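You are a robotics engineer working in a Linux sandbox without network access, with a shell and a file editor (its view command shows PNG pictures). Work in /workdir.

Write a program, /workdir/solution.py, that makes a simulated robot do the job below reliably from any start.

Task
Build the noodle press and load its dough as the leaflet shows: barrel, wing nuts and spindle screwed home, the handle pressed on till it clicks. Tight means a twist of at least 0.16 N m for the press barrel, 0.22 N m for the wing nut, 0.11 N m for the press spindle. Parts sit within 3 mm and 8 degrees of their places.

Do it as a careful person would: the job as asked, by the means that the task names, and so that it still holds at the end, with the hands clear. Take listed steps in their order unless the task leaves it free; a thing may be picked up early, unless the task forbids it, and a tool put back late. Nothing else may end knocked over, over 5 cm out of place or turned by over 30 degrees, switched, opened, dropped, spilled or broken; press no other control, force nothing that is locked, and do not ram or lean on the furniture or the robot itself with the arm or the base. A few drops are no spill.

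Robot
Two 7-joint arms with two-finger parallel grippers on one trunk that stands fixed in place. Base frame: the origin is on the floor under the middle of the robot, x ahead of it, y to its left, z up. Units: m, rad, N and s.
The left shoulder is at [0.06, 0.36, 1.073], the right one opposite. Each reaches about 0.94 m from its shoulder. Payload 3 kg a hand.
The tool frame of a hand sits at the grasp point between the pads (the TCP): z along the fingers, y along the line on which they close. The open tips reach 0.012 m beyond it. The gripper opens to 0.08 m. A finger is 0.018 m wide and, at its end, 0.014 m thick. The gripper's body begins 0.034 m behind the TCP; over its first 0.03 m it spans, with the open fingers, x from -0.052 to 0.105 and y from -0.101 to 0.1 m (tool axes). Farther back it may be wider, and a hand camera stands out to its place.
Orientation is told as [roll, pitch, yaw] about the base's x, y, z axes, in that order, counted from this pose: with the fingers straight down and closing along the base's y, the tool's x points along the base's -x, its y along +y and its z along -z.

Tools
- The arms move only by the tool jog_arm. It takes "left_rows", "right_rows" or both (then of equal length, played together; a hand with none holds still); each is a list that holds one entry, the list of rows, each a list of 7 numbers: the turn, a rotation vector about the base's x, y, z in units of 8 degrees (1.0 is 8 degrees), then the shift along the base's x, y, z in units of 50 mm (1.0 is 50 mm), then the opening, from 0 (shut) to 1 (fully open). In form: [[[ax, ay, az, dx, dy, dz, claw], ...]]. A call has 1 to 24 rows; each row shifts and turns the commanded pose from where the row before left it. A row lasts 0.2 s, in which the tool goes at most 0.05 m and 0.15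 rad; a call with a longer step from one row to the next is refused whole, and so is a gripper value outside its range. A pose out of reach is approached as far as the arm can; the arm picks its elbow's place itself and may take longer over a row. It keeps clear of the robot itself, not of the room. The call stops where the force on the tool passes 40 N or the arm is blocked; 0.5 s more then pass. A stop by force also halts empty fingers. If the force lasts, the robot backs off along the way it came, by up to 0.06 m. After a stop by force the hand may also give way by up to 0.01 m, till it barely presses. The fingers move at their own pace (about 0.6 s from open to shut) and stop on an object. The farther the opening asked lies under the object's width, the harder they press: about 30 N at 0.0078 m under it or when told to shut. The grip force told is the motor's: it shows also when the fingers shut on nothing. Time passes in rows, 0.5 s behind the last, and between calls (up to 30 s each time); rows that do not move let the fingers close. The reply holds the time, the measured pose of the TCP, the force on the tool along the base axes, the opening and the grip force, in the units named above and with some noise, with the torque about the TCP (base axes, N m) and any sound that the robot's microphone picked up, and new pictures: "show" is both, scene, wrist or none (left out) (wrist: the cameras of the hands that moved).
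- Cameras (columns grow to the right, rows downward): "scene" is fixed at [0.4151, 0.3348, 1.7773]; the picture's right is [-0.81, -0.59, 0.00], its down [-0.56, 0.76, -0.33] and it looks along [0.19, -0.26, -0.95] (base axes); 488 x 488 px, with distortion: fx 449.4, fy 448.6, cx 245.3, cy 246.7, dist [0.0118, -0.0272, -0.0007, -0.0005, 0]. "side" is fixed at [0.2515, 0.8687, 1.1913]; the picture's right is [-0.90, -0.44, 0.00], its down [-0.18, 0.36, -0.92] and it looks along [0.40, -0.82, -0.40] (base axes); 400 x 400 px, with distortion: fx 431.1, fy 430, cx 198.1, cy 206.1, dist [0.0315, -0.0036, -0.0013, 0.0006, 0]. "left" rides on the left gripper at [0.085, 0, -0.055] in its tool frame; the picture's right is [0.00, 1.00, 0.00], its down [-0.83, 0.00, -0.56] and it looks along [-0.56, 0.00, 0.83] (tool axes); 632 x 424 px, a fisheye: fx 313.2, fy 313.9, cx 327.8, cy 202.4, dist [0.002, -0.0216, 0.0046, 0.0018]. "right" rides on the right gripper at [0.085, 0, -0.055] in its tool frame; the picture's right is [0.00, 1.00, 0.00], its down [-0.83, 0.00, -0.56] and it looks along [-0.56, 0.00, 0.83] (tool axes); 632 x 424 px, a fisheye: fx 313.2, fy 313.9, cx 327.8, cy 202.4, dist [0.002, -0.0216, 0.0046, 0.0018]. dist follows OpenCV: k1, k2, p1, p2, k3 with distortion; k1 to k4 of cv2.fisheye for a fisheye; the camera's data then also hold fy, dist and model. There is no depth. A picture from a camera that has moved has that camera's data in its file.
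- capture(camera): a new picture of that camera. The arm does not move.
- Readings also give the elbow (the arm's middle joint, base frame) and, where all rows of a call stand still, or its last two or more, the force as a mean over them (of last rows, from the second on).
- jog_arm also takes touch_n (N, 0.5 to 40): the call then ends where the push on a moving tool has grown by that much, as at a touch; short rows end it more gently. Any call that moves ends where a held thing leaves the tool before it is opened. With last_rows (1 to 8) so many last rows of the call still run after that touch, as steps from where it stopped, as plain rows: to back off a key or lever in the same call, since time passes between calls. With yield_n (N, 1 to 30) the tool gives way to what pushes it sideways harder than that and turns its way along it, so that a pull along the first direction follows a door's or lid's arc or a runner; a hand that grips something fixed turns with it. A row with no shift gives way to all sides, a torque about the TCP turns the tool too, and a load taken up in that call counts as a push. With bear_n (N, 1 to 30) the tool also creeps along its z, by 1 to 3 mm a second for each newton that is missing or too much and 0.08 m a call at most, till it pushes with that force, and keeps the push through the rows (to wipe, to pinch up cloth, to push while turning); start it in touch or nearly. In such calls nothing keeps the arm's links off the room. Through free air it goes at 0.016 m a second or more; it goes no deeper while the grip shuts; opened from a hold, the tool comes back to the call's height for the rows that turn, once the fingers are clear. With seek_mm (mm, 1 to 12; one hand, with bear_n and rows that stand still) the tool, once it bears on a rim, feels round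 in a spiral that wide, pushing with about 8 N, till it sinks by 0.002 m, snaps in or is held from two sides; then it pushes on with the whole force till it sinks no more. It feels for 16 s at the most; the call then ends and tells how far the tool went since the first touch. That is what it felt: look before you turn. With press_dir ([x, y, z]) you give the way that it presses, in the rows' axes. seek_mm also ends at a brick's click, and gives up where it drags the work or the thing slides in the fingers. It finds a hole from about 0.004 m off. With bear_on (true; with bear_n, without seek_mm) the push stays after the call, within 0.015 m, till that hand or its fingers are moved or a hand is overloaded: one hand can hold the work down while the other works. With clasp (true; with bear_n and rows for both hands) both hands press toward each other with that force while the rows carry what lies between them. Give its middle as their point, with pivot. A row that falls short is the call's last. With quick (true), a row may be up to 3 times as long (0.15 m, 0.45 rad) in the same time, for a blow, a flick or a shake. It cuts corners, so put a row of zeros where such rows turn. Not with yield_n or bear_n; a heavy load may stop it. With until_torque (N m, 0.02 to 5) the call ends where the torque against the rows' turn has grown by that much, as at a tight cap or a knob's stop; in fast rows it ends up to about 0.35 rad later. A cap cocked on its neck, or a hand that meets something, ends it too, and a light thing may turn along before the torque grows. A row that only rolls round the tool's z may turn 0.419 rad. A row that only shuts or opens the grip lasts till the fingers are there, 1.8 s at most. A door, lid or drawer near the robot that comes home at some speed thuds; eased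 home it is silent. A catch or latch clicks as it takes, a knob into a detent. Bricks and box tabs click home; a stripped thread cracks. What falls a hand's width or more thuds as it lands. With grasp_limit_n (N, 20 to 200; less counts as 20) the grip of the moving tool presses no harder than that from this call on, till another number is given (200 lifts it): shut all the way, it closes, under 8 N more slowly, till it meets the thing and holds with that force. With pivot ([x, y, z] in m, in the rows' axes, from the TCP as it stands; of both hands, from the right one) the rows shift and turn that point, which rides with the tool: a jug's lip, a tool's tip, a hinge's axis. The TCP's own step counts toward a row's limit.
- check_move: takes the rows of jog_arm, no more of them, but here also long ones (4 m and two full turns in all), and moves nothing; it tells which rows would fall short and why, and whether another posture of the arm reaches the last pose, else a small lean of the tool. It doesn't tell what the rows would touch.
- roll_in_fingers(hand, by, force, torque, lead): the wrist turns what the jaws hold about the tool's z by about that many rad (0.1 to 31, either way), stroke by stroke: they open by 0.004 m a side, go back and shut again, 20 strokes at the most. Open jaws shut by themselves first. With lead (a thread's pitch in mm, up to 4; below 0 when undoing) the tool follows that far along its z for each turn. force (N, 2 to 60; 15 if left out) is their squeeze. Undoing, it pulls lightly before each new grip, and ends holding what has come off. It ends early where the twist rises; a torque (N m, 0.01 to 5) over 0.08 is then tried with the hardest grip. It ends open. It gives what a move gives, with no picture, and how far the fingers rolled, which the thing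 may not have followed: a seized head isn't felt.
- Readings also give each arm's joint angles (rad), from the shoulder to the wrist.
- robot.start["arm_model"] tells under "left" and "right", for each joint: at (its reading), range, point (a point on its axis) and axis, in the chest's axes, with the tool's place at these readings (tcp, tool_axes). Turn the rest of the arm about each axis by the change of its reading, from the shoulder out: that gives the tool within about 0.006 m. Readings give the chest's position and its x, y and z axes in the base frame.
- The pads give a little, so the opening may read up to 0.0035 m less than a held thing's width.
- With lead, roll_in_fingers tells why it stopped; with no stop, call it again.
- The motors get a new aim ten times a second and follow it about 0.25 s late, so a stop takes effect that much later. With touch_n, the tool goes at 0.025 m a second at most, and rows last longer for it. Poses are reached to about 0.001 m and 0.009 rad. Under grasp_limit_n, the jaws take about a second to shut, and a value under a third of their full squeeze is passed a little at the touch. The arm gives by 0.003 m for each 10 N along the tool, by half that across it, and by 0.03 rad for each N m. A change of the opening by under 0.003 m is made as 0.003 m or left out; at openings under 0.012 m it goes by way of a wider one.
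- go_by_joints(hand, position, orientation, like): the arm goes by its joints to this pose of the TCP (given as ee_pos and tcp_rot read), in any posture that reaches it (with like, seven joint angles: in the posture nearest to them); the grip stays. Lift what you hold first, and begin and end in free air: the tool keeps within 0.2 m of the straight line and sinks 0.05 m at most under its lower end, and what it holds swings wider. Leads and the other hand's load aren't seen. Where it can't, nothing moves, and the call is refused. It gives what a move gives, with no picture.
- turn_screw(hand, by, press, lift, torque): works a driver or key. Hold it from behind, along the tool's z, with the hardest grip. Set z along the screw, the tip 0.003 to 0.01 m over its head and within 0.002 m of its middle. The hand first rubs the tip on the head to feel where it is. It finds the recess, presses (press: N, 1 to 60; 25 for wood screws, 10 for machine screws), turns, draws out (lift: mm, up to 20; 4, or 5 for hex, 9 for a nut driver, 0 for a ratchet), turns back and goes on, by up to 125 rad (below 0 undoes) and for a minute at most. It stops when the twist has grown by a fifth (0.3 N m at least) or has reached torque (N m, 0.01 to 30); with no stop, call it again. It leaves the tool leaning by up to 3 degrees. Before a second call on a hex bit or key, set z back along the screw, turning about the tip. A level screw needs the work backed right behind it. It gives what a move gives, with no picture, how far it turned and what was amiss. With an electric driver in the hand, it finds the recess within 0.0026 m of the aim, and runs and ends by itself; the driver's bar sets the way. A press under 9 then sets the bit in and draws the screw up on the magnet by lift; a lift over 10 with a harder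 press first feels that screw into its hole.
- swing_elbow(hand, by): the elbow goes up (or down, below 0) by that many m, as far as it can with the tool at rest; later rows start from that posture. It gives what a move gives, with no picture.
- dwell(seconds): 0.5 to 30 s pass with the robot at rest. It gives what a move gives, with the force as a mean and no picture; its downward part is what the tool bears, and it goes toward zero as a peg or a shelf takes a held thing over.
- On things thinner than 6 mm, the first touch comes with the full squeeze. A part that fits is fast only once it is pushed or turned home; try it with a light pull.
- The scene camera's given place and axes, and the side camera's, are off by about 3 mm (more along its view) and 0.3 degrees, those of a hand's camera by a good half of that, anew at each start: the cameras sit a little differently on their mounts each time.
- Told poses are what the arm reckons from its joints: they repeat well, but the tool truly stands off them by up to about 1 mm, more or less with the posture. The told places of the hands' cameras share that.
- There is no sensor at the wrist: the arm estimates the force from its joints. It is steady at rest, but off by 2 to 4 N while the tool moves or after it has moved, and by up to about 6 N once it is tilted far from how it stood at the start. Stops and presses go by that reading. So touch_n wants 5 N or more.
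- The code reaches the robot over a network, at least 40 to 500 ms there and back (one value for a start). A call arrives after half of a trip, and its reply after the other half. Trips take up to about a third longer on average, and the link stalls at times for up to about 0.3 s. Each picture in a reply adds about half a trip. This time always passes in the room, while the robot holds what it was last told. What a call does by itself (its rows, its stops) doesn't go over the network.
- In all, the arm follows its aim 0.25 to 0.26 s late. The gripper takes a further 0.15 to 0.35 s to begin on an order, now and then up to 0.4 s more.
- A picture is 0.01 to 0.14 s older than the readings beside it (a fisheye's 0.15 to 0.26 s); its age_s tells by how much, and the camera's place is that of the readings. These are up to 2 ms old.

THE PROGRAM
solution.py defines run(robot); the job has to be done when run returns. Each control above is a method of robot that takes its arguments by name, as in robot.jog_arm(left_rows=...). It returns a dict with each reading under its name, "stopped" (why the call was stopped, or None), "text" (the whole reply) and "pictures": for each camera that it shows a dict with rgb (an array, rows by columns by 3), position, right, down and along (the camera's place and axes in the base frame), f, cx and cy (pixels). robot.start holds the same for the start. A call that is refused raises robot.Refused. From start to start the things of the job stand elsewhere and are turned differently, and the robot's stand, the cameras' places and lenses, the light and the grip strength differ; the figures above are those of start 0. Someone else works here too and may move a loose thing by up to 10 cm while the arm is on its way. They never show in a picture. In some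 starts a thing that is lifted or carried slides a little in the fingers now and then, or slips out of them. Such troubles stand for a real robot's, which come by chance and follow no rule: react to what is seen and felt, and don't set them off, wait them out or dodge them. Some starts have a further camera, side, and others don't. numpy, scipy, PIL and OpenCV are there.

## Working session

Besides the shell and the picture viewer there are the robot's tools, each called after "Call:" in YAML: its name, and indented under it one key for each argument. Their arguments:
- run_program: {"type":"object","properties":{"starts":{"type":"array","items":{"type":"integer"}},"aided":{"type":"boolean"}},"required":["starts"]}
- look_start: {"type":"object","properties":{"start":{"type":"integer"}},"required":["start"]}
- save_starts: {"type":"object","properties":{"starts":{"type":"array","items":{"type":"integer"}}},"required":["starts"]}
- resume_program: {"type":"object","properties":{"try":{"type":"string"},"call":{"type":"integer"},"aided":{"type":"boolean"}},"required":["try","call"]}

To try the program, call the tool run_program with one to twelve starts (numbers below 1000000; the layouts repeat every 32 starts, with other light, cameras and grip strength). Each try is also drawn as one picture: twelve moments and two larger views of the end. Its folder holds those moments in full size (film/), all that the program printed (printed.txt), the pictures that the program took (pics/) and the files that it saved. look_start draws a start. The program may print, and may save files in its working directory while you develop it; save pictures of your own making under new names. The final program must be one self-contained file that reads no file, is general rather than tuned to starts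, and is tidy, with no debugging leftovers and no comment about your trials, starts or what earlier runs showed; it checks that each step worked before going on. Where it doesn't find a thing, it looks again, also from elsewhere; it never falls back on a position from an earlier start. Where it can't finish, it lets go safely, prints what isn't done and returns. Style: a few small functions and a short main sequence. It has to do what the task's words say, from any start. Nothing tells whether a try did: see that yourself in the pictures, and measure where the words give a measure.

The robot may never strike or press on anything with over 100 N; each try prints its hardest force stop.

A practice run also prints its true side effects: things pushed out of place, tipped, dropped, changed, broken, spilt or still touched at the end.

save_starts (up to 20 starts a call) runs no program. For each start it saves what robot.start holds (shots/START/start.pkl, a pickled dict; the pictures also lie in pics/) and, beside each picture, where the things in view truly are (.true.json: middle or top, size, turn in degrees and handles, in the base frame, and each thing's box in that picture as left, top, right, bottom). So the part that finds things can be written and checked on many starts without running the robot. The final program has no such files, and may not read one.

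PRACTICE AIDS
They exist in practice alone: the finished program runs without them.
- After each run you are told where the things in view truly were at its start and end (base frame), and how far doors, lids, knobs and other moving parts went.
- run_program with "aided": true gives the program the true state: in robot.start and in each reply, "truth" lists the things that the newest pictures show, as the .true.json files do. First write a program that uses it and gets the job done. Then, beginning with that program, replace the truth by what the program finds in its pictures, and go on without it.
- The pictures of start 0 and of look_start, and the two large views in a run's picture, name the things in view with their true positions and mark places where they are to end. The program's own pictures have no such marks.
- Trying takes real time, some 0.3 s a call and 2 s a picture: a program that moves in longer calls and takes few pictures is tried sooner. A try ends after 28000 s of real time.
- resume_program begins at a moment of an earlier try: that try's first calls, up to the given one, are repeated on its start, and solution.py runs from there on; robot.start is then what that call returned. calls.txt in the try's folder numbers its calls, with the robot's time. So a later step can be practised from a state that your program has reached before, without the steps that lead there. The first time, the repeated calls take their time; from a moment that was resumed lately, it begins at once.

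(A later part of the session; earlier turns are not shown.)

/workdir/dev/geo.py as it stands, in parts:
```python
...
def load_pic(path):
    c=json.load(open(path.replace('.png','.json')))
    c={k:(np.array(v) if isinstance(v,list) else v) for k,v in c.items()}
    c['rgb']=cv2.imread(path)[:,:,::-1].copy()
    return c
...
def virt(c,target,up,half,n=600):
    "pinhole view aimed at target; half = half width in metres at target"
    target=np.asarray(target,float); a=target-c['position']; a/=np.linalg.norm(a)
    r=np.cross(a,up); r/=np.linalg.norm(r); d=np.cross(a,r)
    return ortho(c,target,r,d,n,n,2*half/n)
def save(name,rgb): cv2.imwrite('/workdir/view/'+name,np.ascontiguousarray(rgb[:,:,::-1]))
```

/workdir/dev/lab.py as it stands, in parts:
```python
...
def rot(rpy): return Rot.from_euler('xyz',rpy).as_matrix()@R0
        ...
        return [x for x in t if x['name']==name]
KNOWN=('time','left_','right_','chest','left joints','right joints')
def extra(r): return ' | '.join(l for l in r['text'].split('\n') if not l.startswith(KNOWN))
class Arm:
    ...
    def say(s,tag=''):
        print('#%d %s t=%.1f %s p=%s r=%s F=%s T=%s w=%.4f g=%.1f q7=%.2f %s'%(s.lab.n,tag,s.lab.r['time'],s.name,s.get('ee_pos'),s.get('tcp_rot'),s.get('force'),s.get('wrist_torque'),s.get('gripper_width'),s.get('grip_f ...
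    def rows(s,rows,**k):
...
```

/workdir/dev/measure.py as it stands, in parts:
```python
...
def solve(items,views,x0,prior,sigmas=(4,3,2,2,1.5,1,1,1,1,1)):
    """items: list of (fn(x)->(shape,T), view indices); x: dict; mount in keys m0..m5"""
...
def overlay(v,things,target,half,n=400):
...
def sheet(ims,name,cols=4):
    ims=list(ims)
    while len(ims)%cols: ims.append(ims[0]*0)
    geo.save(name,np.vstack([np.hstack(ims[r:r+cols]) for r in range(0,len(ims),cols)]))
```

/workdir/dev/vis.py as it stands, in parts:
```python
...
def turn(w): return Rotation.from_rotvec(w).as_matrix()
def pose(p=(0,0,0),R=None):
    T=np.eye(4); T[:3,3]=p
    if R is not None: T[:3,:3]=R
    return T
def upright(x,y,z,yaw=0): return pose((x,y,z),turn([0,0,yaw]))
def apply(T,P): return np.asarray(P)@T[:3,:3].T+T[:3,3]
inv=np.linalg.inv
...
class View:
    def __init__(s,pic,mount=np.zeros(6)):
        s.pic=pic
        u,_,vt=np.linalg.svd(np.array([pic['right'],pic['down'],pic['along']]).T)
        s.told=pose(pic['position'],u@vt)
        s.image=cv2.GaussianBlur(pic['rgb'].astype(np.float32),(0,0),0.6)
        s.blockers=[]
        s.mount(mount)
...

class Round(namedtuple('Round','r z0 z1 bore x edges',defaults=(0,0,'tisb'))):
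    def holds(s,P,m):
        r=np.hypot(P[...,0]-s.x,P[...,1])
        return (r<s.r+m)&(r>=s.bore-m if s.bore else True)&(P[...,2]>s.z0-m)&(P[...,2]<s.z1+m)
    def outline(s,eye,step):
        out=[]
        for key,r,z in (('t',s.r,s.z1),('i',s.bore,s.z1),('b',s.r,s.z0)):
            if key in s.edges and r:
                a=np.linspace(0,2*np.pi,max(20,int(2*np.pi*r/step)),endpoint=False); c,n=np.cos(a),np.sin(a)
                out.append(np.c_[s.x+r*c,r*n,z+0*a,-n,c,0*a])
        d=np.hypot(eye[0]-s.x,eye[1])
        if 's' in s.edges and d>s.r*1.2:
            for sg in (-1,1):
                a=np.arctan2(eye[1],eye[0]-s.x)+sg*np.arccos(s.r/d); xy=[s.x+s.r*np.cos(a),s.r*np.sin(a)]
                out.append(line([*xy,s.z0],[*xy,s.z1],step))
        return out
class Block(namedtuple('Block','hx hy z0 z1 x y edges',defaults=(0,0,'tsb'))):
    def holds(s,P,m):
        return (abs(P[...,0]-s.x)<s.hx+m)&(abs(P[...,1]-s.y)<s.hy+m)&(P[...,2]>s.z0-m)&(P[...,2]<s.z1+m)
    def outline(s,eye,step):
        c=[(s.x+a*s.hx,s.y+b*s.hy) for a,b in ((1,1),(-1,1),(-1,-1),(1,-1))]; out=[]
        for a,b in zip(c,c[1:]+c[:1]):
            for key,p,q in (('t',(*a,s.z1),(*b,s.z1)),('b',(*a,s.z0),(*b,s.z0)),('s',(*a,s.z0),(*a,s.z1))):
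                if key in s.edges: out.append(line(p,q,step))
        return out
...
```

```bash
cd /workdir; ls runs; cat runs/*_start4/printed.txt | cut -c1-420; cat $(ls -d runs/*_start5 | tail -1)/printed.txt | grep -v ' fine ' | cut -c1-260
```

```text
003_start5
004_start5
005_start5
006_start4
006_start5
{'stopped': None, 'text': 'left hand would fall short: row 1 (row 1: the arm is stretched; short by 0.186 m and 0.0 rad; no clear posture reaches the last pose from here)', 'left hand would fall short': 'row 1 (row 1: the arm is stretched; short by 0.186 m and 0.0 rad; no clear posture reaches the last pose from here)', 'pictures': {}}
{'stopped': None, 'text': 'every row is in reach', 'every row is in reach': '', 'pictures': {}}
#1 over t=2.6 left p=[0.7557, -0.041, 0.9592] r=[0.002, -0.173, 0.002] F=[-0.5, -1.5, -0.6] T=[-0.01, -0.02, 0.14] w=0.0799 g=0.1 q7=0.59 
#2 low t=5.6 left p=[0.7559, -0.0417, 0.7751] r=[0.0, -0.173, 0.002] F=[0.4, 0.5, -1.4] T=[-0.23, 0.0, 0.08] w=0.0799 g=0.0 q7=0.62 
#5 touch t=8.5 left p=[0.7561, -0.042, 0.7661] r=[0.0, -0.173, 0.002] F=[-2.1, 0.8, -0.1] T=[-0.26, -0.29, 0.08] w=0.0799 g=0.1 q7=0.62 stopped in row 5 (left hand): the force on the tool changed by as much as was asked; the commanded pose now lies on the row's line, as far along as the tool got
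#6 bear t=10.3 left p=[0.7575, -0.043, 0.7659] r=[0.0, -0.175, 0.003] F=[-6.4, 2.5, 14.2] T=[-0.15, -0.02, 0.15] w=0.0799 g=0.1 q7=0.62 
#7 drag t=13.5 left p=[0.7222, -0.0414, 0.7539] r=[0.0, -0.178, 0.002] F=[1.6, 2.2, 10.4] T=[-0.09, 0.03, 0.13] w=0.0799 g=0.0 q7=0.66 
#9 turn t=16.8 left p=[0.7124, -0.0393, 0.754] r=[0.0, -0.19, 0.244] F=[18.1, 4.1, 19.7] T=[0.39, -0.14, -0.24] w=0.0796 g=0.1 q7=0.92 
#10 up t=18.9 left p=[0.7017, -0.0408, 0.9383] r=[0.001, -0.171, 0.255] F=[-1.1, 1.1, -0.7] T=[-0.24, -0.24, 0.09] w=0.0799 g=0.1 q7=0.89 
#2 at bowl t=5.3 left p=[0.4606, 0.41, 0.7721] r=[-0.002, 0.003, -1.573] F=[-2.2, -0.4, 1.4] T=[0.15, -0.26, 0.05] w=0.0200 g=0.1 q7=-1.74 
#3 grip t=6.9 left p=[0.4606, 0.41, 0.7722] r=[-0.002, 0.003, -1.573] F=[-2.1, -0.3, 1.4] T=[0.15, -0.26, 0.05] w=0.0000 g=23.4 q7=-1.74 
#4 lifted t=9.2 left p=[0.4605, 0.4102, 0.9719] r=[-0.002, 0.003, -1.573] F=[-0.5, 0.3, 0.5] T=[0.04, -0.19, -0.1] w=0.0000 g=23.7 q7=-1.67 
#7 above t=15.0 left p=[0.4825, 0.0679, 0.7898] r=[-0.002, 0.002, -1.663] F=[-0.8, 1.4, 2.1] T=[-0.11, -0.15, 0.06] w=0.0000 g=22.9 q7=-0.88 
#10 touch t=18.5 left p=[0.4825, 0.0681, 0.7696] r=[-0.002, 0.002, -1.663] F=[-0.5, -0.3, 1.1] T=[0.1, -0.04, 0.04] w=0.0000 g=23.5 q7=-0.86 
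#11 grip t=20.1 left p=[0.4825, 0.0682, 0.7697] r=[-0.002, 0.002, -1.663] F=[-0.5, -0.4, 1.2] T=[0.11, -0.05, 0.04] w=0.0160 g=0.0 q7=-0.86 
#16 at cradle t=30.2 left p=[0.4021, 0.3745, 0.7733] r=[0.002, 0.0, -0.907] F=[0.4, 1.2, 0.4] T=[-0.09, 0.0, 0.05] w=0.0798 g=0.1 q7=-0.92 
#17 grip t=32.4 left p=[0.4021, 0.3746, 0.7733] r=[0.002, 0.0, -0.909] F=[-0.6, 2.0, 0.5] T=[-0.22, -0.04, -0.02] w=0.0653 g=29.8 q7=-0.92 
#18 lifted t=34.6 left p=[0.4017, 0.3743, 0.9738] r=[0.002, 0.0, -0.908] F=[0.0, 1.7, -2.1] T=[-0.08, -0.03, 0.01] w=0.0653 g=29.7 q7=-0.96 
#25 thread t=42.8 left p=[0.5263, 0.0636, 0.9415] r=[-0.007, -0.003, -1.005] F=[-0.5, 0.9, -0.9] T=[-0.13, -0.17, -0.06] w=0.0650 g=29.9 q7=-0.38 stopped in row 7 (left hand): the force on the tool changed by as much as was asked; the commanded pose now lies o
#26 down t=43.8 left p=[0.5267, 0.0635, 0.9417] r=[-0.007, 0.0, -1.004] F=[-1.4, -0.8, 0.4] T=[0.05, -0.13, -0.04] w=0.0650 g=30.0 q7=-0.38 stopped in row 1 (left hand): the force on the tool changed by as much as was asked; the commanded pose now lies on the 
#28 grip t=45.6 left p=[0.5265, 0.0634, 0.9416] r=[0.0, -0.004, -1.004] F=[-2.6, -0.7, 1.9] T=[0.09, -0.32, 0.08] w=0.0800 g=0.0 q7=-0.37 
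#29 up t=48.0 left p=[0.5264, 0.0637, 1.1016] r=[0.0, -0.004, -1.004] F=[-0.3, 1.3, 1.3] T=[-0.05, -0.05, -0.04] w=0.0800 g=0.0 q7=-0.44 
#33 grip t=55.1 left p=[0.403, 0.2463, 0.7851] r=[0.009, 0.0, -0.906] F=[-0.8, 1.0, 0.2] T=[-0.07, -0.12, 0.1] w=0.0650 g=0.0 q7=-0.37 
#34 at disc t=57.0 left p=[0.4033, 0.2464, 0.7681] r=[0.02, -0.002, -0.906] F=[-4.0, 0.1, 4.0] T=[0.15, -0.69, 0.01] w=0.0650 g=0.1 q7=-0.32 
#35 grip t=59.0 left p=[0.4037, 0.2463, 0.7688] r=[0.009, -0.004, -0.902] F=[-1.1, 0.7, 9.2] T=[0.13, -0.2, 0.01] w=0.0000 g=22.9 q7=-0.34 
#36 lifted t=61.3 left p=[0.4025, 0.2467, 0.9659] r=[0.007, -0.002, -0.902] F=[-0.3, 1.0, -0.7] T=[0.03, -0.17, 0.0] w=0.0000 g=23.7 q7=-0.71 
#42 touch t=70.9 left p=[0.5269, 0.0633, 0.8092] r=[0.005, 0.002, -0.997] F=[-1.0, 0.0, 0.6] T=[0.08, -0.07, 0.06] w=0.0000 g=24.0 q7=-0.19 
#43 grip t=76.9 left p=[0.5259, 0.0628, 0.8091] r=[0.005, 0.002, -1.014] F=[-3.1, -0.7, -0.3] T=[0.11, 0.07, -0.45] w=0.0120 g=0.1 q7=-0.21 
#44 up t=78.4 left p=[0.5265, 0.0635, 0.8386] r=[0.007, 0.0, -1.0] F=[-1.1, -0.6, -4.0] T=[0.04, -0.08, -0.32] w=0.0125 g=0.0 q7=-0.22 
#50 at barrel t=87.6 left p=[0.5011, 0.2751, 0.8132] r=[0.005, 0.0, -0.908] F=[-8.2, 1.4, 31.7] T=[-0.03, 0.14, 0.07] w=0.0132 g=0.0 q7=-0.58 
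#51 grip t=89.0 left p=[0.5001, 0.2756, 0.8017] r=[0.003, -0.002, -0.908] F=[0.5, 2.1, 0.9] T=[-0.13, -0.09, 0.1] w=0.0000 g=23.3 q7=-0.57 
#52 lifted t=91.5 left p=[0.4995, 0.2754, 1.0014] r=[0.003, -0.002, -0.908] F=[0.0, 1.1, 1.2] T=[-0.06, -0.12, 0.02] w=0.0000 g=23.3 q7=-0.77 
#58 touch t=100.9 left p=[0.527, 0.0636, 0.8549] r=[0.005, -0.002, -0.997] F=[-1.2, 0.2, 2.4] T=[0.07, -0.3, -0.01] w=0.0000 g=23.4 q7=-0.24 
```

```bash
cd /workdir; ls runs/006_start5/pics/*.png runs/006_start4/pics/*.png | xargs -n1 basename | tr '\n' ' '; python3 - <<'E'
import sys,glob; sys.path.insert(0,'/workdir/dev')
from geo import *
f4=sorted(glob.glob('runs/006_start4/pics/*.png'))[4:]
f5=sorted(glob.glob('runs/006_start5/pics/*.png'))[4:]
ims=[virt(load_pic(f),[0.76,-0.04,0.78],[0,0,1],0.13,400) for f in f4]
ims+=[cv2.resize(load_pic(f5[0])['rgb'][::-1,::-1][:,104:528],(400,400))]
ims+=[cv2.resize(load_pic(f5[i])['rgb'][::-1,::-1][:,104:528],(400,400)) for i in (3,4)]
ims+=[virt(load_pic(f5[i]),[0.526,0.063,0.9],[0,0,1],0.13,400) for i in (5,6)]
save('t.png',np.vstack([np.hstack(ims[:4]),np.hstack(ims[4:8])]))
E
```

```text
000_left.png 000_right.png 000_scene.png 000_side.png 006_left.png 007_side.png 012_side.png 000_left.png 000_right.png 000_scene.png 000_side.png 006_left.png 010_left.png 011_side.png 024_left.png 029_left.png 030_side.png 034_side.png 046_left.png 051_left.png 057_left.png 067_left.png 072_left.png 075_side.png 
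```

View /workdir/view/t.png

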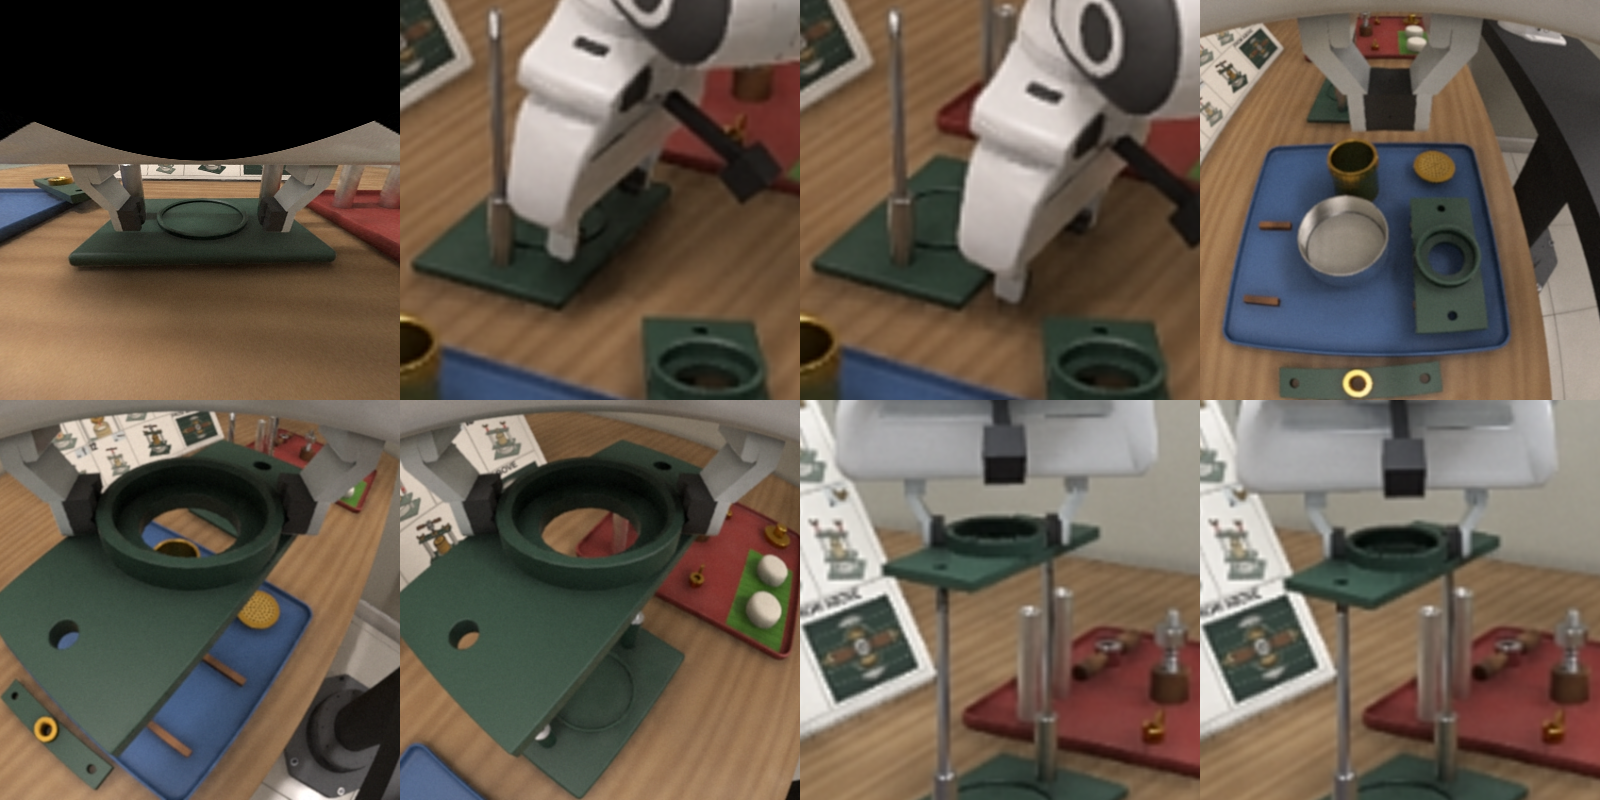

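```bash
cd /workdir
cat > dev/parts.py <<'E'
from vis import *
def pair(f): return [f(-.06),f(.06)]
STAND=[Block(.0845,.0545,0,.0098,edges='tb'),Round(.0393,0,.0108,edges='t'),*pair(lambda x:Round(.0079,.01,.0586,0,x)),*pair(lambda x:Round(.0038,.0586,.1837,0,x,'ts'))]
CRADLE=[Block(.075,.034,0,.007),Round(.0329,.007,.0186,.0295),*pair(lambda x:Round(.0046,.007,.007,0,x,'t')),Round(.019,.007,.007,edges='t')]
def hand_blocks(width):
    return [Block(.0105,.009,-.012,.0125,0,s*(width/2+.008)) for s in (-1,1)]+[Block(.0105,.014,-.034,-.008,0,s*(width/2+.014)) for s in (-1,1)]+[Block(.022,.102,-.105,-.034)]
E
cat > dev/m3.py <<'E'
from measure import *
from parts import *
import pickle,glob,geo
from lab import rot
log=pickle.load(open('/workdir/runs/006_start5/log.pkl','rb'))
caps=[i for i,l in enumerate(log) if l[0]=='capture']
fs=sorted(glob.glob('/workdir/runs/006_start5/pics/*.png'))[4:]
print(list(log[caps[0]][2].keys()))
m=np.array([.44,0,-2.8,-4.4,2.86,0])*1e-3
views=[];Ts=[]
for k in (3,4,8,9):
    r=log[caps[k]-1][2]; T=pose(r['left_ee_pos'],rot(r['left_tcp_rot'])); v=View(geo.load_pic(fs[k]),m); v.blockers=[(hand_blocks(r['left_gripper_width']),T)]; views.append(v); Ts.append(T)
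    print(np.round(inv(T)@v.told,4)[:3].ravel())
x={'m%d'%i:m[i] for i in range(6)}; pr={}
def add(**k):
    for a,b in k.items(): x[a]=b; pr[a]=0.03 if a.endswith('yaw') else 0.003
add(cx=.5263,cy=.0637,cz=.9295,cyaw=np.radians(-95.3),c1yaw=0,c2yaw=0,sx=.5263,sy=.0637,syaw=np.radians(-95.3))
cr=lambda x:(CRADLE,upright(x['cx'],x['cy'],x['cz'],x['cyaw'])@pose(R=turn([x['c1yaw'],x['c2yaw'],0])))
st=lambda x:(STAND,upright(x['sx'],x['sy'],.74,x['syaw']))
views[1].blockers.append(cr(x)); b=views[1].blockers.pop()
x=solve([(cr,[1])],views,x,{k:v for k,v in pr.items() if k[0]=='c'})
views[1].blockers.append(cr(x))
x=solve([(st,[1])],views,x,{k:v for k,v in pr.items() if k[0]=='s'})
print({k:float(round(v*1000,2)) for k,v in x.items()})
for s in (-.06,.06): print(apply(cr(x)[1],[s,0,0])-apply(st(x)[1],[s,0,.184]))
a=overlay(views[1],[st(x)],[.5263,.0637,.8],.1,600); views[1].blockers.pop()
sheet([overlay(views[1],[cr(x)],[.53,.085,.94],.085,600),a],'t.png',2)
E
cd dev; python3 m3.py
```

```text
['stopped', 'text', 'taken']
[-3.000e-04 -8.272e-01 -5.619e-01  8.550e-02  1.000e+00 -2.000e-04
 -3.000e-04  5.000e-04  2.000e-04 -5.619e-01  8.272e-01 -5.430e-02]
[ 6.000e-04 -8.276e-01 -5.613e-01  8.540e-02  1.000e+00  7.000e-04
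  1.000e-04  4.000e-04  3.000e-04 -5.613e-01  8.276e-01 -5.470e-02]
[ 1.100e-03 -8.266e-01 -5.629e-01  8.570e-02  1.000e+00  7.000e-04
  9.000e-04  6.000e-04 -4.000e-04 -5.629e-01  8.266e-01 -5.400e-02]
[-6.000e-04 -8.272e-01 -5.619e-01  8.550e-02  1.000e+00 -5.000e-04
 -3.000e-04  7.000e-04 -0.000e+00 -5.619e-01  8.272e-01 -5.450e-02]
rms 0.3465060736010023
rms 0.24747920078802615
{'m0': 0.44, 'm1': 0.0, 'm2': -2.8, 'm3': -4.4, 'm4': 2.86, 'm5': 0.0, 'cx': 526.98, 'cy': 64.85, 'cz': 929.89, 'cyaw': -1655.03, 'c1yaw': -11.16, 'c2yaw': -5.39, 'sx': 525.54, 'sy': 63.52, 'syaw': -1665.34}
[0.00082806 0.00138729 0.00557051]
[0.00206442 0.00127825 0.00621692]
```

View /workdir/view/t.png

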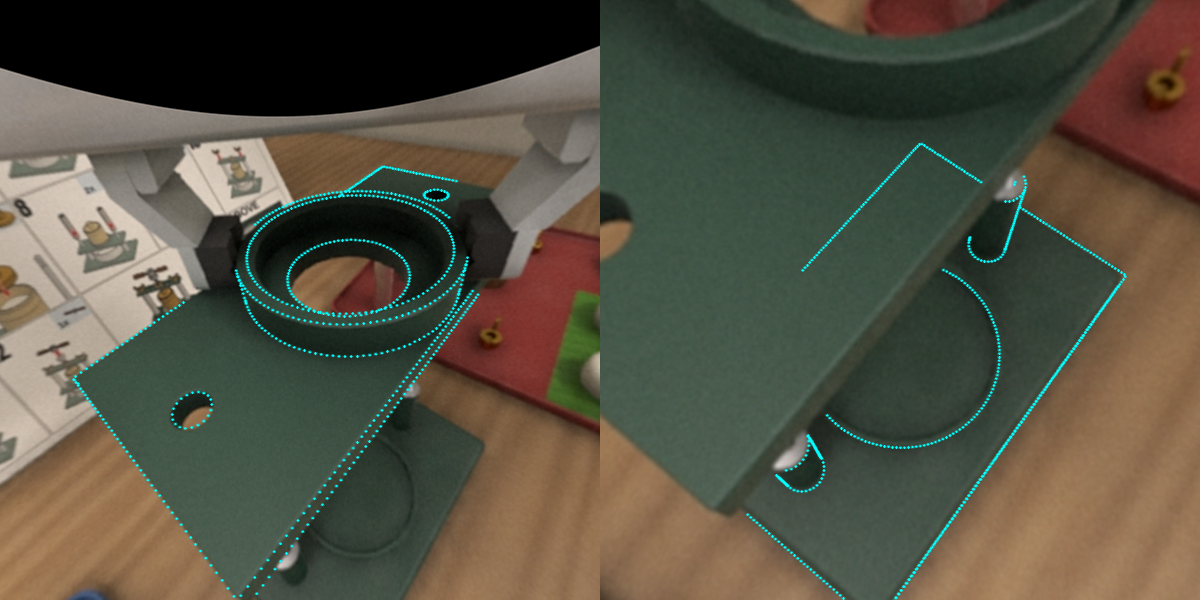

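```bash
cd /workdir; cat > dev/core.py <<'E'
import numpy as np, cv2
from collections import namedtuple
from scipy.spatial.transform import Rotation

inv=np.linalg.inv
norm=np.linalg.norm
deg=np.pi/180
TABLE=0.74
DOWN=np.diag([-1.,1,-1])

def turn(w): return Rotation.from_rotvec(w).as_matrix()
def pose(p=(0,0,0),R=np.eye(3)):
    T=np.eye(4); T[:3,:3],T[:3,3]=R,p
    return T
def nudge(v): return pose(v[:3],turn(v[3:]))
def upright(x,y,z,yaw=0): return nudge([x,y,z,0,0,yaw])
def apply(T,P): return np.asarray(P)@T[:3,:3].T+T[:3,3]
def unit(v): return v/np.maximum(norm(v,axis=-1,keepdims=True),1e-12)
def heading(T): return np.arctan2(T[1,0],T[0,0])
def wrap(a): return (a+np.pi)%(2*np.pi)-np.pi
def tool(p,yaw=0,pitch=0,roll=0): return pose(p,Rotation.from_euler('xyz',[roll,pitch,yaw]).as_matrix()@DOWN)
def angles(T): return Rotation.from_matrix(T[:3,:3]@DOWN).as_euler('xyz')
def raised(T,dz): return pose((0,0,dz))@T

def line(a,b,step):
    a,b=np.array(a,float),np.array(b,float); n=max(1,int(norm(b-a)/step))
    return np.c_[a+(b-a)*((np.arange(n)+.5)/n)[:,None],np.tile(unit(b-a),(n,1))]
def slab(p,d,lo,hi):
    d=np.where(abs(d)<1e-9,1e-9,d); a,b=(lo-p)/d,(hi-p)/d
    return np.minimum(a,b),np.maximum(a,b)
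def chord(p,d,r):
    a=np.maximum((d*d).sum(1),1e-12); mid=-(p*d).sum(1)/a
    half=mid*mid-((p*p).sum(1)-r*r)/a
    half=np.sign(half)*np.sqrt(abs(half))
    return mid-half,mid+half
class Round(namedtuple('Round','r z0 z1 bore x edges',defaults=(0,0,'tisb'))):
    def blocks(s,P,D,m):
        q=P[:,:2]-[s.x,0]
        (a,b),(c,d)=chord(q,D[:,:2],s.r+m),slab(P[:,2],D[:,2],s.z0-m,s.z1+m)
        t0,t1=np.maximum(np.maximum(a,c),0),np.minimum(np.minimum(b,d),1)
        hit=(t0<t1)&(s.z1>s.z0)
        if s.bore:
            a,b=chord(q,D[:,:2],s.bore-m); hit&=(t0<a)|(t1>b)
        return hit
    def distance(s,P):
        return np.hypot(np.maximum(np.hypot(P[:,0]-s.x,P[:,1])-s.r,0),P[:,2]-np.clip(P[:,2],s.z0,s.z1))
    def outline(s,eye,step):
        out=[]
        for key,r,z in (('t',s.r,s.z1),('i',s.bore,s.z1),('b',s.r,s.z0)):
            if key in s.edges and r:
                a=np.linspace(0,2*np.pi,max(24,int(2*np.pi*r/step)),endpoint=False); c,n=np.cos(a),np.sin(a)
                out.append(np.c_[s.x+r*c,r*n,z+0*a,-n,c,0*a])
        d=np.hypot(eye[0]-s.x,eye[1])
        if 's' in s.edges and d>s.r*1.2:
            for sg in (-1,1):
                a=np.arctan2(eye[1],eye[0]-s.x)+sg*np.arccos(s.r/d); xy=[s.x+s.r*np.cos(a),s.r*np.sin(a)]
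                out.append(line([*xy,s.z0],[*xy,s.z1],step))
        return out
class Block(namedtuple('Block','hx hy z0 z1 x y edges',defaults=(0,0,'tsb'))):
    def corners(s): return np.array([[s.x-s.hx,s.y-s.hy,s.z0],[s.x+s.hx,s.y+s.hy,s.z1]])
    def blocks(s,P,D,m):
        lo,hi=s.corners(); a,b=slab(P,D,lo-m,hi+m)
        return (np.maximum(a.max(1),0)<np.minimum(b.min(1),1))&(s.z1>s.z0)
    def distance(s,P): return norm(P-np.clip(P,*s.corners()),axis=1)
    def outline(s,eye,step):
        c=[(s.x+a*s.hx,s.y+b*s.hy) for a,b in ((1,1),(-1,1),(-1,-1),(1,-1))]; out=[]
        for a,b in zip(c,c[1:]+c[:1]):
            for key,p,q in (('t',(*a,s.z1),(*b,s.z1)),('b',(*a,s.z0),(*b,s.z0)),('s',(*a,s.z0),(*a,s.z1))):
                if key in s.edges: out.append(line(p,q,step))
        return out
class Rod(namedtuple('Rod','r x0 x1 z')):
    SWAP=np.array([[0,0,-1.],[0,1,0],[1,0,0]])
    def stood(s): return Round(s.r,s.x0,s.x1,0,-s.z,'s')
    def blocks(s,P,D,m): return s.stood().blocks(P@s.SWAP.T,D@s.SWAP.T,m)
    def distance(s,P): return s.stood().distance(P@s.SWAP.T)
    def outline(s,eye,step): return [np.c_[e[:,:3]@s.SWAP,e[:,3:]@s.SWAP] for e in s.stood().outline(s.SWAP@eye,step)]

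def pair(make,x=.06): return [make(-x),make(x)]
SHAPES={
 'stand':[Block(.0845,.0545,0,.0098,edges='tb'),Round(.0393,.0108,.0108,edges='t'),*pair(lambda x:Round(.0079,.01,.0586,0,x)),*pair(lambda x:Round(.0038,.0586,.1837,0,x,'ts'))],
 'bowl':[Round(.0446,.004,.036,.0435,edges='tsb')],
 'cradle':[Block(.075,.034,0,.007),Round(.0329,.007,.0186,.0295),*pair(lambda x:Round(.0046,.007,.007,0,x,'t')),Round(.019,.007,.007,edges='t')],
 'disc':[Round(.0261,.001,.003,edges='t')],
 'barrel':[Round(.0272,0,.043,.0245,edges='sb'),Round(.028,.043,.057,.0245,edges='s'),Round(.027,.057,.0595,.0248,edges='ti')],
 'dough':[Round(.021,.0044,.0197)],
 'piston':[Round(.0229,0,.0106),Round(.008,.0106,.029)],
 'spacer':[Round(.0089,0,.09,.006)],
 'bridge':[Block(.075,.015,0,.0096),Round(.0127,.0096,.0177,.0078),*pair(lambda x:Round(.0046,.0096,.0096,0,x,'t'))],
 'nut':[Round(.0081,0,.0108,.0041),*pair(lambda x:Block(.0032,.0016,.008,.0196,x,edges='t'),.0142)],
 'spindle':[Round(.0054,0,.048,edges='sb'),Round(.0136,.048,.0613),Round(.0038,.0613,.0758,edges='ts')],
 'handle':[Round(.0118,0,.0177,.0055),Rod(.0078,.0245,.056,.009),Rod(.0078,-.056,-.0245,.009)],
}
def hand_shape(width):
    pads=pair(lambda y:Block(.0095,.0075,-.012,.012,0,y),width/2+.007)
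    links=pair(lambda y:Block(.0105,.013,-.034,-.008,0,y),width/2+.013)
    return [*pads,*links,Block(.022,.102,-.105,-.034)]

class View:
    def __init__(s,pic,mount=np.zeros(6),hand=()):
        s.pic,s.hand=pic,list(hand)
        u,_,vt=np.linalg.svd(np.array([pic['right'],pic['down'],pic['along']]).T)
        s.told=pose(pic['position'],u@vt)
        s.image=cv2.GaussianBlur(pic['rgb'].astype(np.float32),(0,0),0.6)
        s.mount(mount)
    def mount(s,m):
        s.T=s.told@nudge(m); s.eye=s.T[:3,3]
    def project(s,P):
        c=s.pic; q=(P-s.eye)@s.T[:3,:3]; k=c['dist']
        r=np.maximum(np.hypot(q[...,0],q[...,1]),1e-12); th=np.arctan2(r,q[...,2])
        if c['model']=='fisheye':
            d=th*np.polyval([*k[::-1],1],th*th)
        else:
            t=np.tan(np.minimum(th,0.8)); d=t*np.polyval([k[1],k[0],1],t*t)
        return q[...,:2]*(d/r)[...,None]*[c['f'],c['fy']]+[c['cx'],c['cy']]
    def sample(s,uv):
        uv=uv.astype(np.float32)
        return cv2.remap(s.image,uv[...,0],uv[...,1],cv2.INTER_CUBIC,borderMode=cv2.BORDER_REPLICATE)
    def sees(s,P,things=()):
        uv=s.project(P); h,w=s.image.shape[:2]
        ok=(uv>5).all(1)&(uv<[w-6,h-6]).all(1)&(norm(uv-[s.pic['cx'],s.pic['cy']],axis=1)<315)
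        for (shape,T),m in [(t,-.0002) for t in things]+[(t,.001) for t in s.hand]:
            Q=apply(inv(T),P); D=apply(inv(T),s.eye)-Q
            for solid in shape: ok&=~solid.blocks(Q,D,m)
        return ok
    def outline(s,shape,T,others=()):
        step=max(.0012,norm(T[:3,3]-s.eye)/110)
        E=np.vstack([e for solid in shape for e in solid.outline(apply(inv(T),s.eye),step)])
        return E[s.sees(apply(T,E[:,:3]),[(shape,T),*others])]
    def edges(s,E,T,sigma):
        P=apply(T,E[:,:3]); uv=s.project(P)
        t=unit(s.project(P+E[:,3:]@T[:3,:3].T*1e-4)-uv); n=t[:,::-1]*[1,-1]
        d=np.arange(-np.ceil(2.5*sigma+1),np.ceil(2.5*sigma+1)+.01,.5)
        across=sum(s.sample(uv[:,None]+n[:,None]*d[:,None]+t[:,None]*k) for k in (-1,0,1))/3
        g=norm(across[:,2:]-across[:,:-2],axis=2); a,b,c,d=g[:,:-2],g[:,1:-1],g[:,2:],d[2:-2]
        b=np.where((b>=c)&(b>a),b,0)
        k=np.arange(len(E)),(b/(b+10)*np.exp(-.5*(d/sigma)**2)).argmax(1)
        off=d[k[1]]+.25*(a-c)[k]/np.minimum((a-2*b+c)[k],-1e-6)*(b[k]>0)
        return uv+n*off[:,None],n,np.clip((b[k]-2.5)/12,0,1),off

def adjust(shape,views,place,slack,others=(),sigmas=(3,2,1.5,1,1,1)):
    slack=np.asarray(slack,float); x=np.zeros(len(slack)); free=np.flatnonzero(slack)
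    for sigma in sigmas:
        T=place(x); seen=[(v,v.outline(shape,T,others)) for v in views]
        seen=[(v,E,*v.edges(E,T,sigma)) for v,E in seen if len(E)]
        if not seen: return x,0.
        def misses(x):
            T=place(x)
            return np.concatenate([((v.project(apply(T,E[:,:3]))-q)*n).sum(1) for v,E,q,n,_,_ in seen])
        weight,r=np.concatenate([o[4] for o in seen]),misses(x)
        J=np.array([(misses(x+1e-6*np.eye(len(x))[i])-r)/1e-6 for i in free]).T
        dx=np.zeros(len(free)); prior=1/slack[free]**2
        for _ in range(5):
            w=weight/(1+((r+J@dx)/(.5*sigma))**2)
            dx=-np.linalg.solve(J.T@(J*w[:,None])+np.diag(prior),J.T@(w*r)+prior*x[free])
        x[free]+=dx
    place(x)
    return x,float(np.mean(np.minimum(1,2*weight)*np.exp(-.5*((r+J@dx)/.6)**2)))
def fit(shape,T,views,slack,others=(),about=None,**k):
    F=T if about is None else about
    place=lambda x:F@nudge(x)@inv(F)@T
    x,score=adjust(shape,views,place,slack,others,**k)
    return place(x),score

class Arm:
    def __init__(s,robot,name):
        s.robot,s.name=robot,name
        s.shoulder=np.array([.06,.36 if name=='left' else -.36,1.073])
        s.reply=robot.start; s.aim=s.now; s.opening=.08 if s.width>.078 else s.width; s.mount=np.zeros(6)
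    def read(s,key): return np.array(s.reply[f'{s.name}_{key}'])
    @property
    def now(s): return tool(s.read('ee_pos'),*s.read('tcp_rot')[::-1])
    @property
    def width(s): return float(s.read('gripper_width'))
    def rows(s,goal,n,rest=0):
        a,b=np.r_[s.aim[:3,3],angles(s.aim)[::-1]],np.r_[goal[:3,3],angles(goal)[::-1]]
        path=[tool(v[:3],*v[3:]) for v in np.linspace(a,b,n+1)]+[goal]*rest
        return [[*map(float,Rotation.from_matrix(q[:3,:3]@p[:3,:3].T).as_rotvec()/(8*deg)),*map(float,(q-p)[:3,3]/.05),s.opening/.08] for p,q in zip(path,path[1:])]
    def jog(s,rows,**options):
        s.reply=s.robot.jog_arm(**{s.name+'_rows':[rows]},**options)
        if s.reply['stopped']: s.aim=s.now
        return not s.reply['stopped']
    def move(s,goal,step=.04,spin=.12,rest=1,**options):
        n=int(max(1,np.ceil(norm((goal-s.aim)[:3,3])/step),np.ceil(norm(angles(goal)-angles(s.aim))/spin)))
        rows=s.rows(goal,n,rest); s.aim=goal
        return all(s.jog(rows[i:i+24],**options) for i in range(0,len(rows),24))
    def grip(s,opening,**options):
        s.opening=min(opening,.08); s.jog(s.rows(s.aim,1),**options)
    def look(s):
        pic=s.robot.capture(camera=s.name)['pictures'][s.name]
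        return View(pic,s.mount,[(hand_shape(s.width),s.now)])
    def settle(s,goal,point=np.zeros(3),within=.0002):
        s.move(goal,step=.02,rest=2)
        for _ in range(4):
            miss=apply(goal,point)-apply(s.now,point); twist=Rotation.from_matrix(goal[:3,:3]@s.now[:3,:3].T).as_rotvec()
            if norm(miss[:2])<within and norm(twist)<.004: break
            R=turn(.7*twist)@s.aim[:3,:3]
            s.move(pose(apply(s.aim,point)+.8*miss-R@point,R),rest=1)
E
cat > dev/exp.py <<'E'
from core import *
import pickle,measure,geo
KNOWN=('time','left_','right_','chest','left joints','right joints')
class Spy:
    def __init__(s,robot): s.r=robot; s.start=robot.start; s.Refused=robot.Refused; s.n=0; s.log=[]
    def __getattr__(s,f):
        def call(**k):
            r=getattr(s.r,f)(**k); s.n+=1; s.log.append((f,k,{a:b for a,b in r.items() if a!='pictures'})); pickle.dump(s.log,open('log.pkl','wb')); return r
        return call
def say(A,tag=''):
    r=A.reply; ex=' | '.join(l for l in r['text'].split('\n') if not l.startswith(KNOWN)).replace('the force on the tool changed by as much as was asked','TOUCH').replace("; the commanded pose now lies on the row's line, as far along as the tool got",'')
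    print('#%d %s p=%s r=%s F=%s Tz=%.2f w=%.4f g=%.0f %s'%(A.robot.n,tag,np.round(A.read('ee_pos')*1000,1).tolist(),A.read('tcp_rot').tolist(),A.read('force').tolist(),A.read('wrist_torque')[2],A.width,A.read('grip_force'),ex))
def fmt(T): return '%s %s'%(np.round(T[:3,3]*1000,2).tolist(),np.round(Rotation.from_matrix(T[:3,:3]).as_euler('xyz',degrees=True),2).tolist())
def draw(v,things,target,half,n=400,others=()):
    c=dict(v.pic); c['position']=v.eye; c['right'],c['down'],c['along']=v.T[:3,:3].T
    im=geo.virt(c,target,c['down'],half,n).copy()
    a=unit(np.array(target)-v.eye); r=unit(np.cross(a,c['down'])); d=np.cross(a,r); D=norm(np.array(target)-v.eye)
    for sh,T in things:
        P=apply(T,v.outline(sh,T,[t for t in things if t[1] is not T]+list(others))[:,:3])-v.eye
        uv=np.c_[P@r,P@d]/(P@a)[:,None]*D/(2*half/n)+n/2
        for p in uv:
            if abs(p).max()<5000: cv2.circle(im,(int(round(p[0]*4)),int(round(p[1]*4))),3,(0,255,255),-1,cv2.LINE_AA,2)
    return im
def calibrate(A,S,yaws):
    views=[]
    for yaw,back,z in yaws:
        T=tool(S[:3,3]*[1,1,0]+[0,0,z],yaw*deg)@pose((back,0,0)); A.move(T,rest=2); views.append(A.look())
    def place(x):
        for v in views: v.mount(x[6:])
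        return S@nudge(x[:6])
    x,sc=adjust(SHAPES['stand'],views,place,[.01,.01,.0003,.002,.002,.05]+[.002]*3+[.003]*3,sigmas=(6,4,3,2,1.5,1,1,1))
    A.mount=x[6:]; S=place(x); print('calib',np.round(x*1000,2).tolist(),round(sc,2),fmt(S))
    return S
def grasp(A,kind,P,yaw,height,opening,off=(0,0),close=0,flat=True,slack=(.01,.01,0,0,0,.1)):
    sh=SHAPES[kind]
    G=lambda:tool(P[:3,3]+[0,0,height],yaw)@pose((*off,0))
    A.opening=opening; A.move(pose((*A.aim[:2,3],max(A.aim[2,3],.99)),A.aim[:3,:3])); A.move(raised(G(),.99-G()[2,3])); A.move(raised(G(),.04),rest=2)
    v=A.look(); P,sc=fit(sh,P,[v],slack,sigmas=(6,4,3,2,1.5,1,1)); print(kind,'at',fmt(P),round(sc,2))
    A.settle(raised(G(),.015)); A.move(raised(A.aim,-.015),step=.005,touch_n=6); A.grip(close); say(A,'gripped')
    H=inv(A.now)@P
    A.move(raised(A.aim,.99-A.aim[2,3]+(.04 if height>.05 else 0)),rest=2); say(A,'lifted')
    return H
def inhand(A,kind,H,v):
    P,sc=fit(SHAPES[kind],A.now@H,[v],(.003,.001,.002,.02,.1,.05),about=A.now)
    H2=inv(A.now)@P; print('  in hand',kind,fmt(H2@pose(R=DOWN)),'was',fmt(H@pose(R=DOWN)),round(sc,2)); return H2
def carry_pose(H,G,yaw=None):
    if yaw is None: return G@inv(H)
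    R=tool((0,0,0),yaw)[:3,:3]; R=turn(np.cross(R@H[:3,2],[0,0,1]))@R
    return pose(G[:3,3]-R@H[:3,3],R)
E
cat > solution.py <<'E'
import sys; sys.path.insert(0,'/workdir/dev')
from exp import *
def run(robot):
    robot=Spy(robot); L=Arm(robot,'left'); R=Arm(robot,'right'); ims=[]
    S=upright(.526,.063,.74,-95*deg)
    R.move(tool((.42,-.33,1.03)))
    S=calibrate(L,S,[(60,.06,1.02),(0,.07,.99),(-60,.06,1.02),(-130,.06,.99)])
    S=upright(*S[:2,3],.74,heading(S)); sy=heading(S); built=[]
    def look_both(A,kind,H,S):
        v=A.look(); H=inhand(A,kind,H,v)
        S2,sc=fit(SHAPES['stand'],S,[v],(.003,.003,0,0,0,.02),[(SHAPES[kind],A.now@H)]+built); print('  stand',fmt(S2),round(sc,2))
        ims.append(draw(v,[(SHAPES[kind],A.now@H),(SHAPES['stand'],S2)],A.now[:3,3]-[0,0,.04],.09,others=built))
        return H,S2
    L.move(tool((.5,.41,1.0),-90*deg)); L.move(tool((.46,.41,.85),-90*deg)); L.move(tool((.46,.41,.80),-90*deg)); L.move(tool((.46,.41,.9),-90*deg))
    H=grasp(L,'bowl',upright(.507,.355,.744),-90*deg,.028,.024,off=(0,-.044))
    G=S@pose((0,0,.0125))
    L.move(carry_pose(H,raised(G,.19),sy),rest=2); H,S=look_both(L,'bowl',H,S); G=S@pose((0,0,.0125))
    L.move(carry_pose(H,raised(G,.02),sy),step=.02); L.settle(carry_pose(H,raised(G,.006),sy),H[:3,3]); L.move(raised(L.aim,-.012),step=.002,touch_n=6); say(L,'bowl down'); print(fmt(inv(S)@L.now@H))
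    L.grip(.016); L.move(raised(L.aim,.2),step=.03); built.append((SHAPES['bowl'],G))
    H=grasp(L,'cradle',upright(.402,.374,.753,-90*deg),-52*deg,.0205,.08,slack=(.01,.01,0,0,0,.1))
    L.move(carry_pose(H,S@pose((0,.055,.2))),rest=2); H,S=look_both(L,'cradle',H,S)
    L.settle(carry_pose(H,S@pose((0,0,.188))),H[:3,3]); say(L,'settled'); print(fmt(inv(S)@L.now@H))
    L.move(raised(L.aim,-.012),step=.002,touch_n=6); say(L,'thread'); print(fmt(inv(S)@L.now@H))
    if L.reply['stopped']:
        L.move(L.aim,rest=3,bear_n=8,seek_mm=3); say(L,'seek'); L.aim=L.now;  print(fmt(inv(S)@L.now@H))
    L.move(raised(L.aim,-.125),step=.006,touch_n=8); say(L,'down'); print(fmt(inv(S)@L.now@H))
    L.grip(.08); L.move(raised(L.aim,.17),step=.03); built.append((SHAPES['cradle'],S@pose((0,0,.059))))
    H=grasp(L,'disc',upright(.403,.246,.753),-52*deg,.012,.066)
    y=sy+38*deg
    L.move(carry_pose(H,S@pose((0,0,.2)),y)); L.move(carry_pose(H,S@pose((0,0,.11)),y),rest=2); H,S=look_both(L,'disc',H,S)
    L.settle(carry_pose(H,S@pose((0,0,.083)),y),H[:3,3]); L.move(raised(L.aim,-.012),step=.002,touch_n=6); say(L,'disc down'); print(fmt(inv(S)@L.now@H))
    L.grip(.062); L.move(raised(L.aim,.03),rest=2); ims.append(draw(L.look(),[],apply(S,[0,0,.07]),.05)); L.move(raised(L.aim,.14))
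    H=grasp(L,'barrel',upright(.5,.275,.744),-52*deg,.057,.072,off=(.003,0))
    L.move(carry_pose(H,S@pose((0,0,.2)),y)); L.move(carry_pose(H,S@pose((0,0,.10)),y),rest=2); H,S=look_both(L,'barrel',H,S)
    L.settle(carry_pose(H,S@pose((0,0,.083)),y),H[:3,3]); L.move(raised(L.aim,-.015),step=.002,touch_n=6); say(L,'barrel down'); print(fmt(inv(S)@L.now@H))
    pickle.dump((S,H,L.mount),open('/workdir/dev/state.pkl','wb'))
    measure.sheet(ims,'t.png',3)
E
```

```text
(no output)
```

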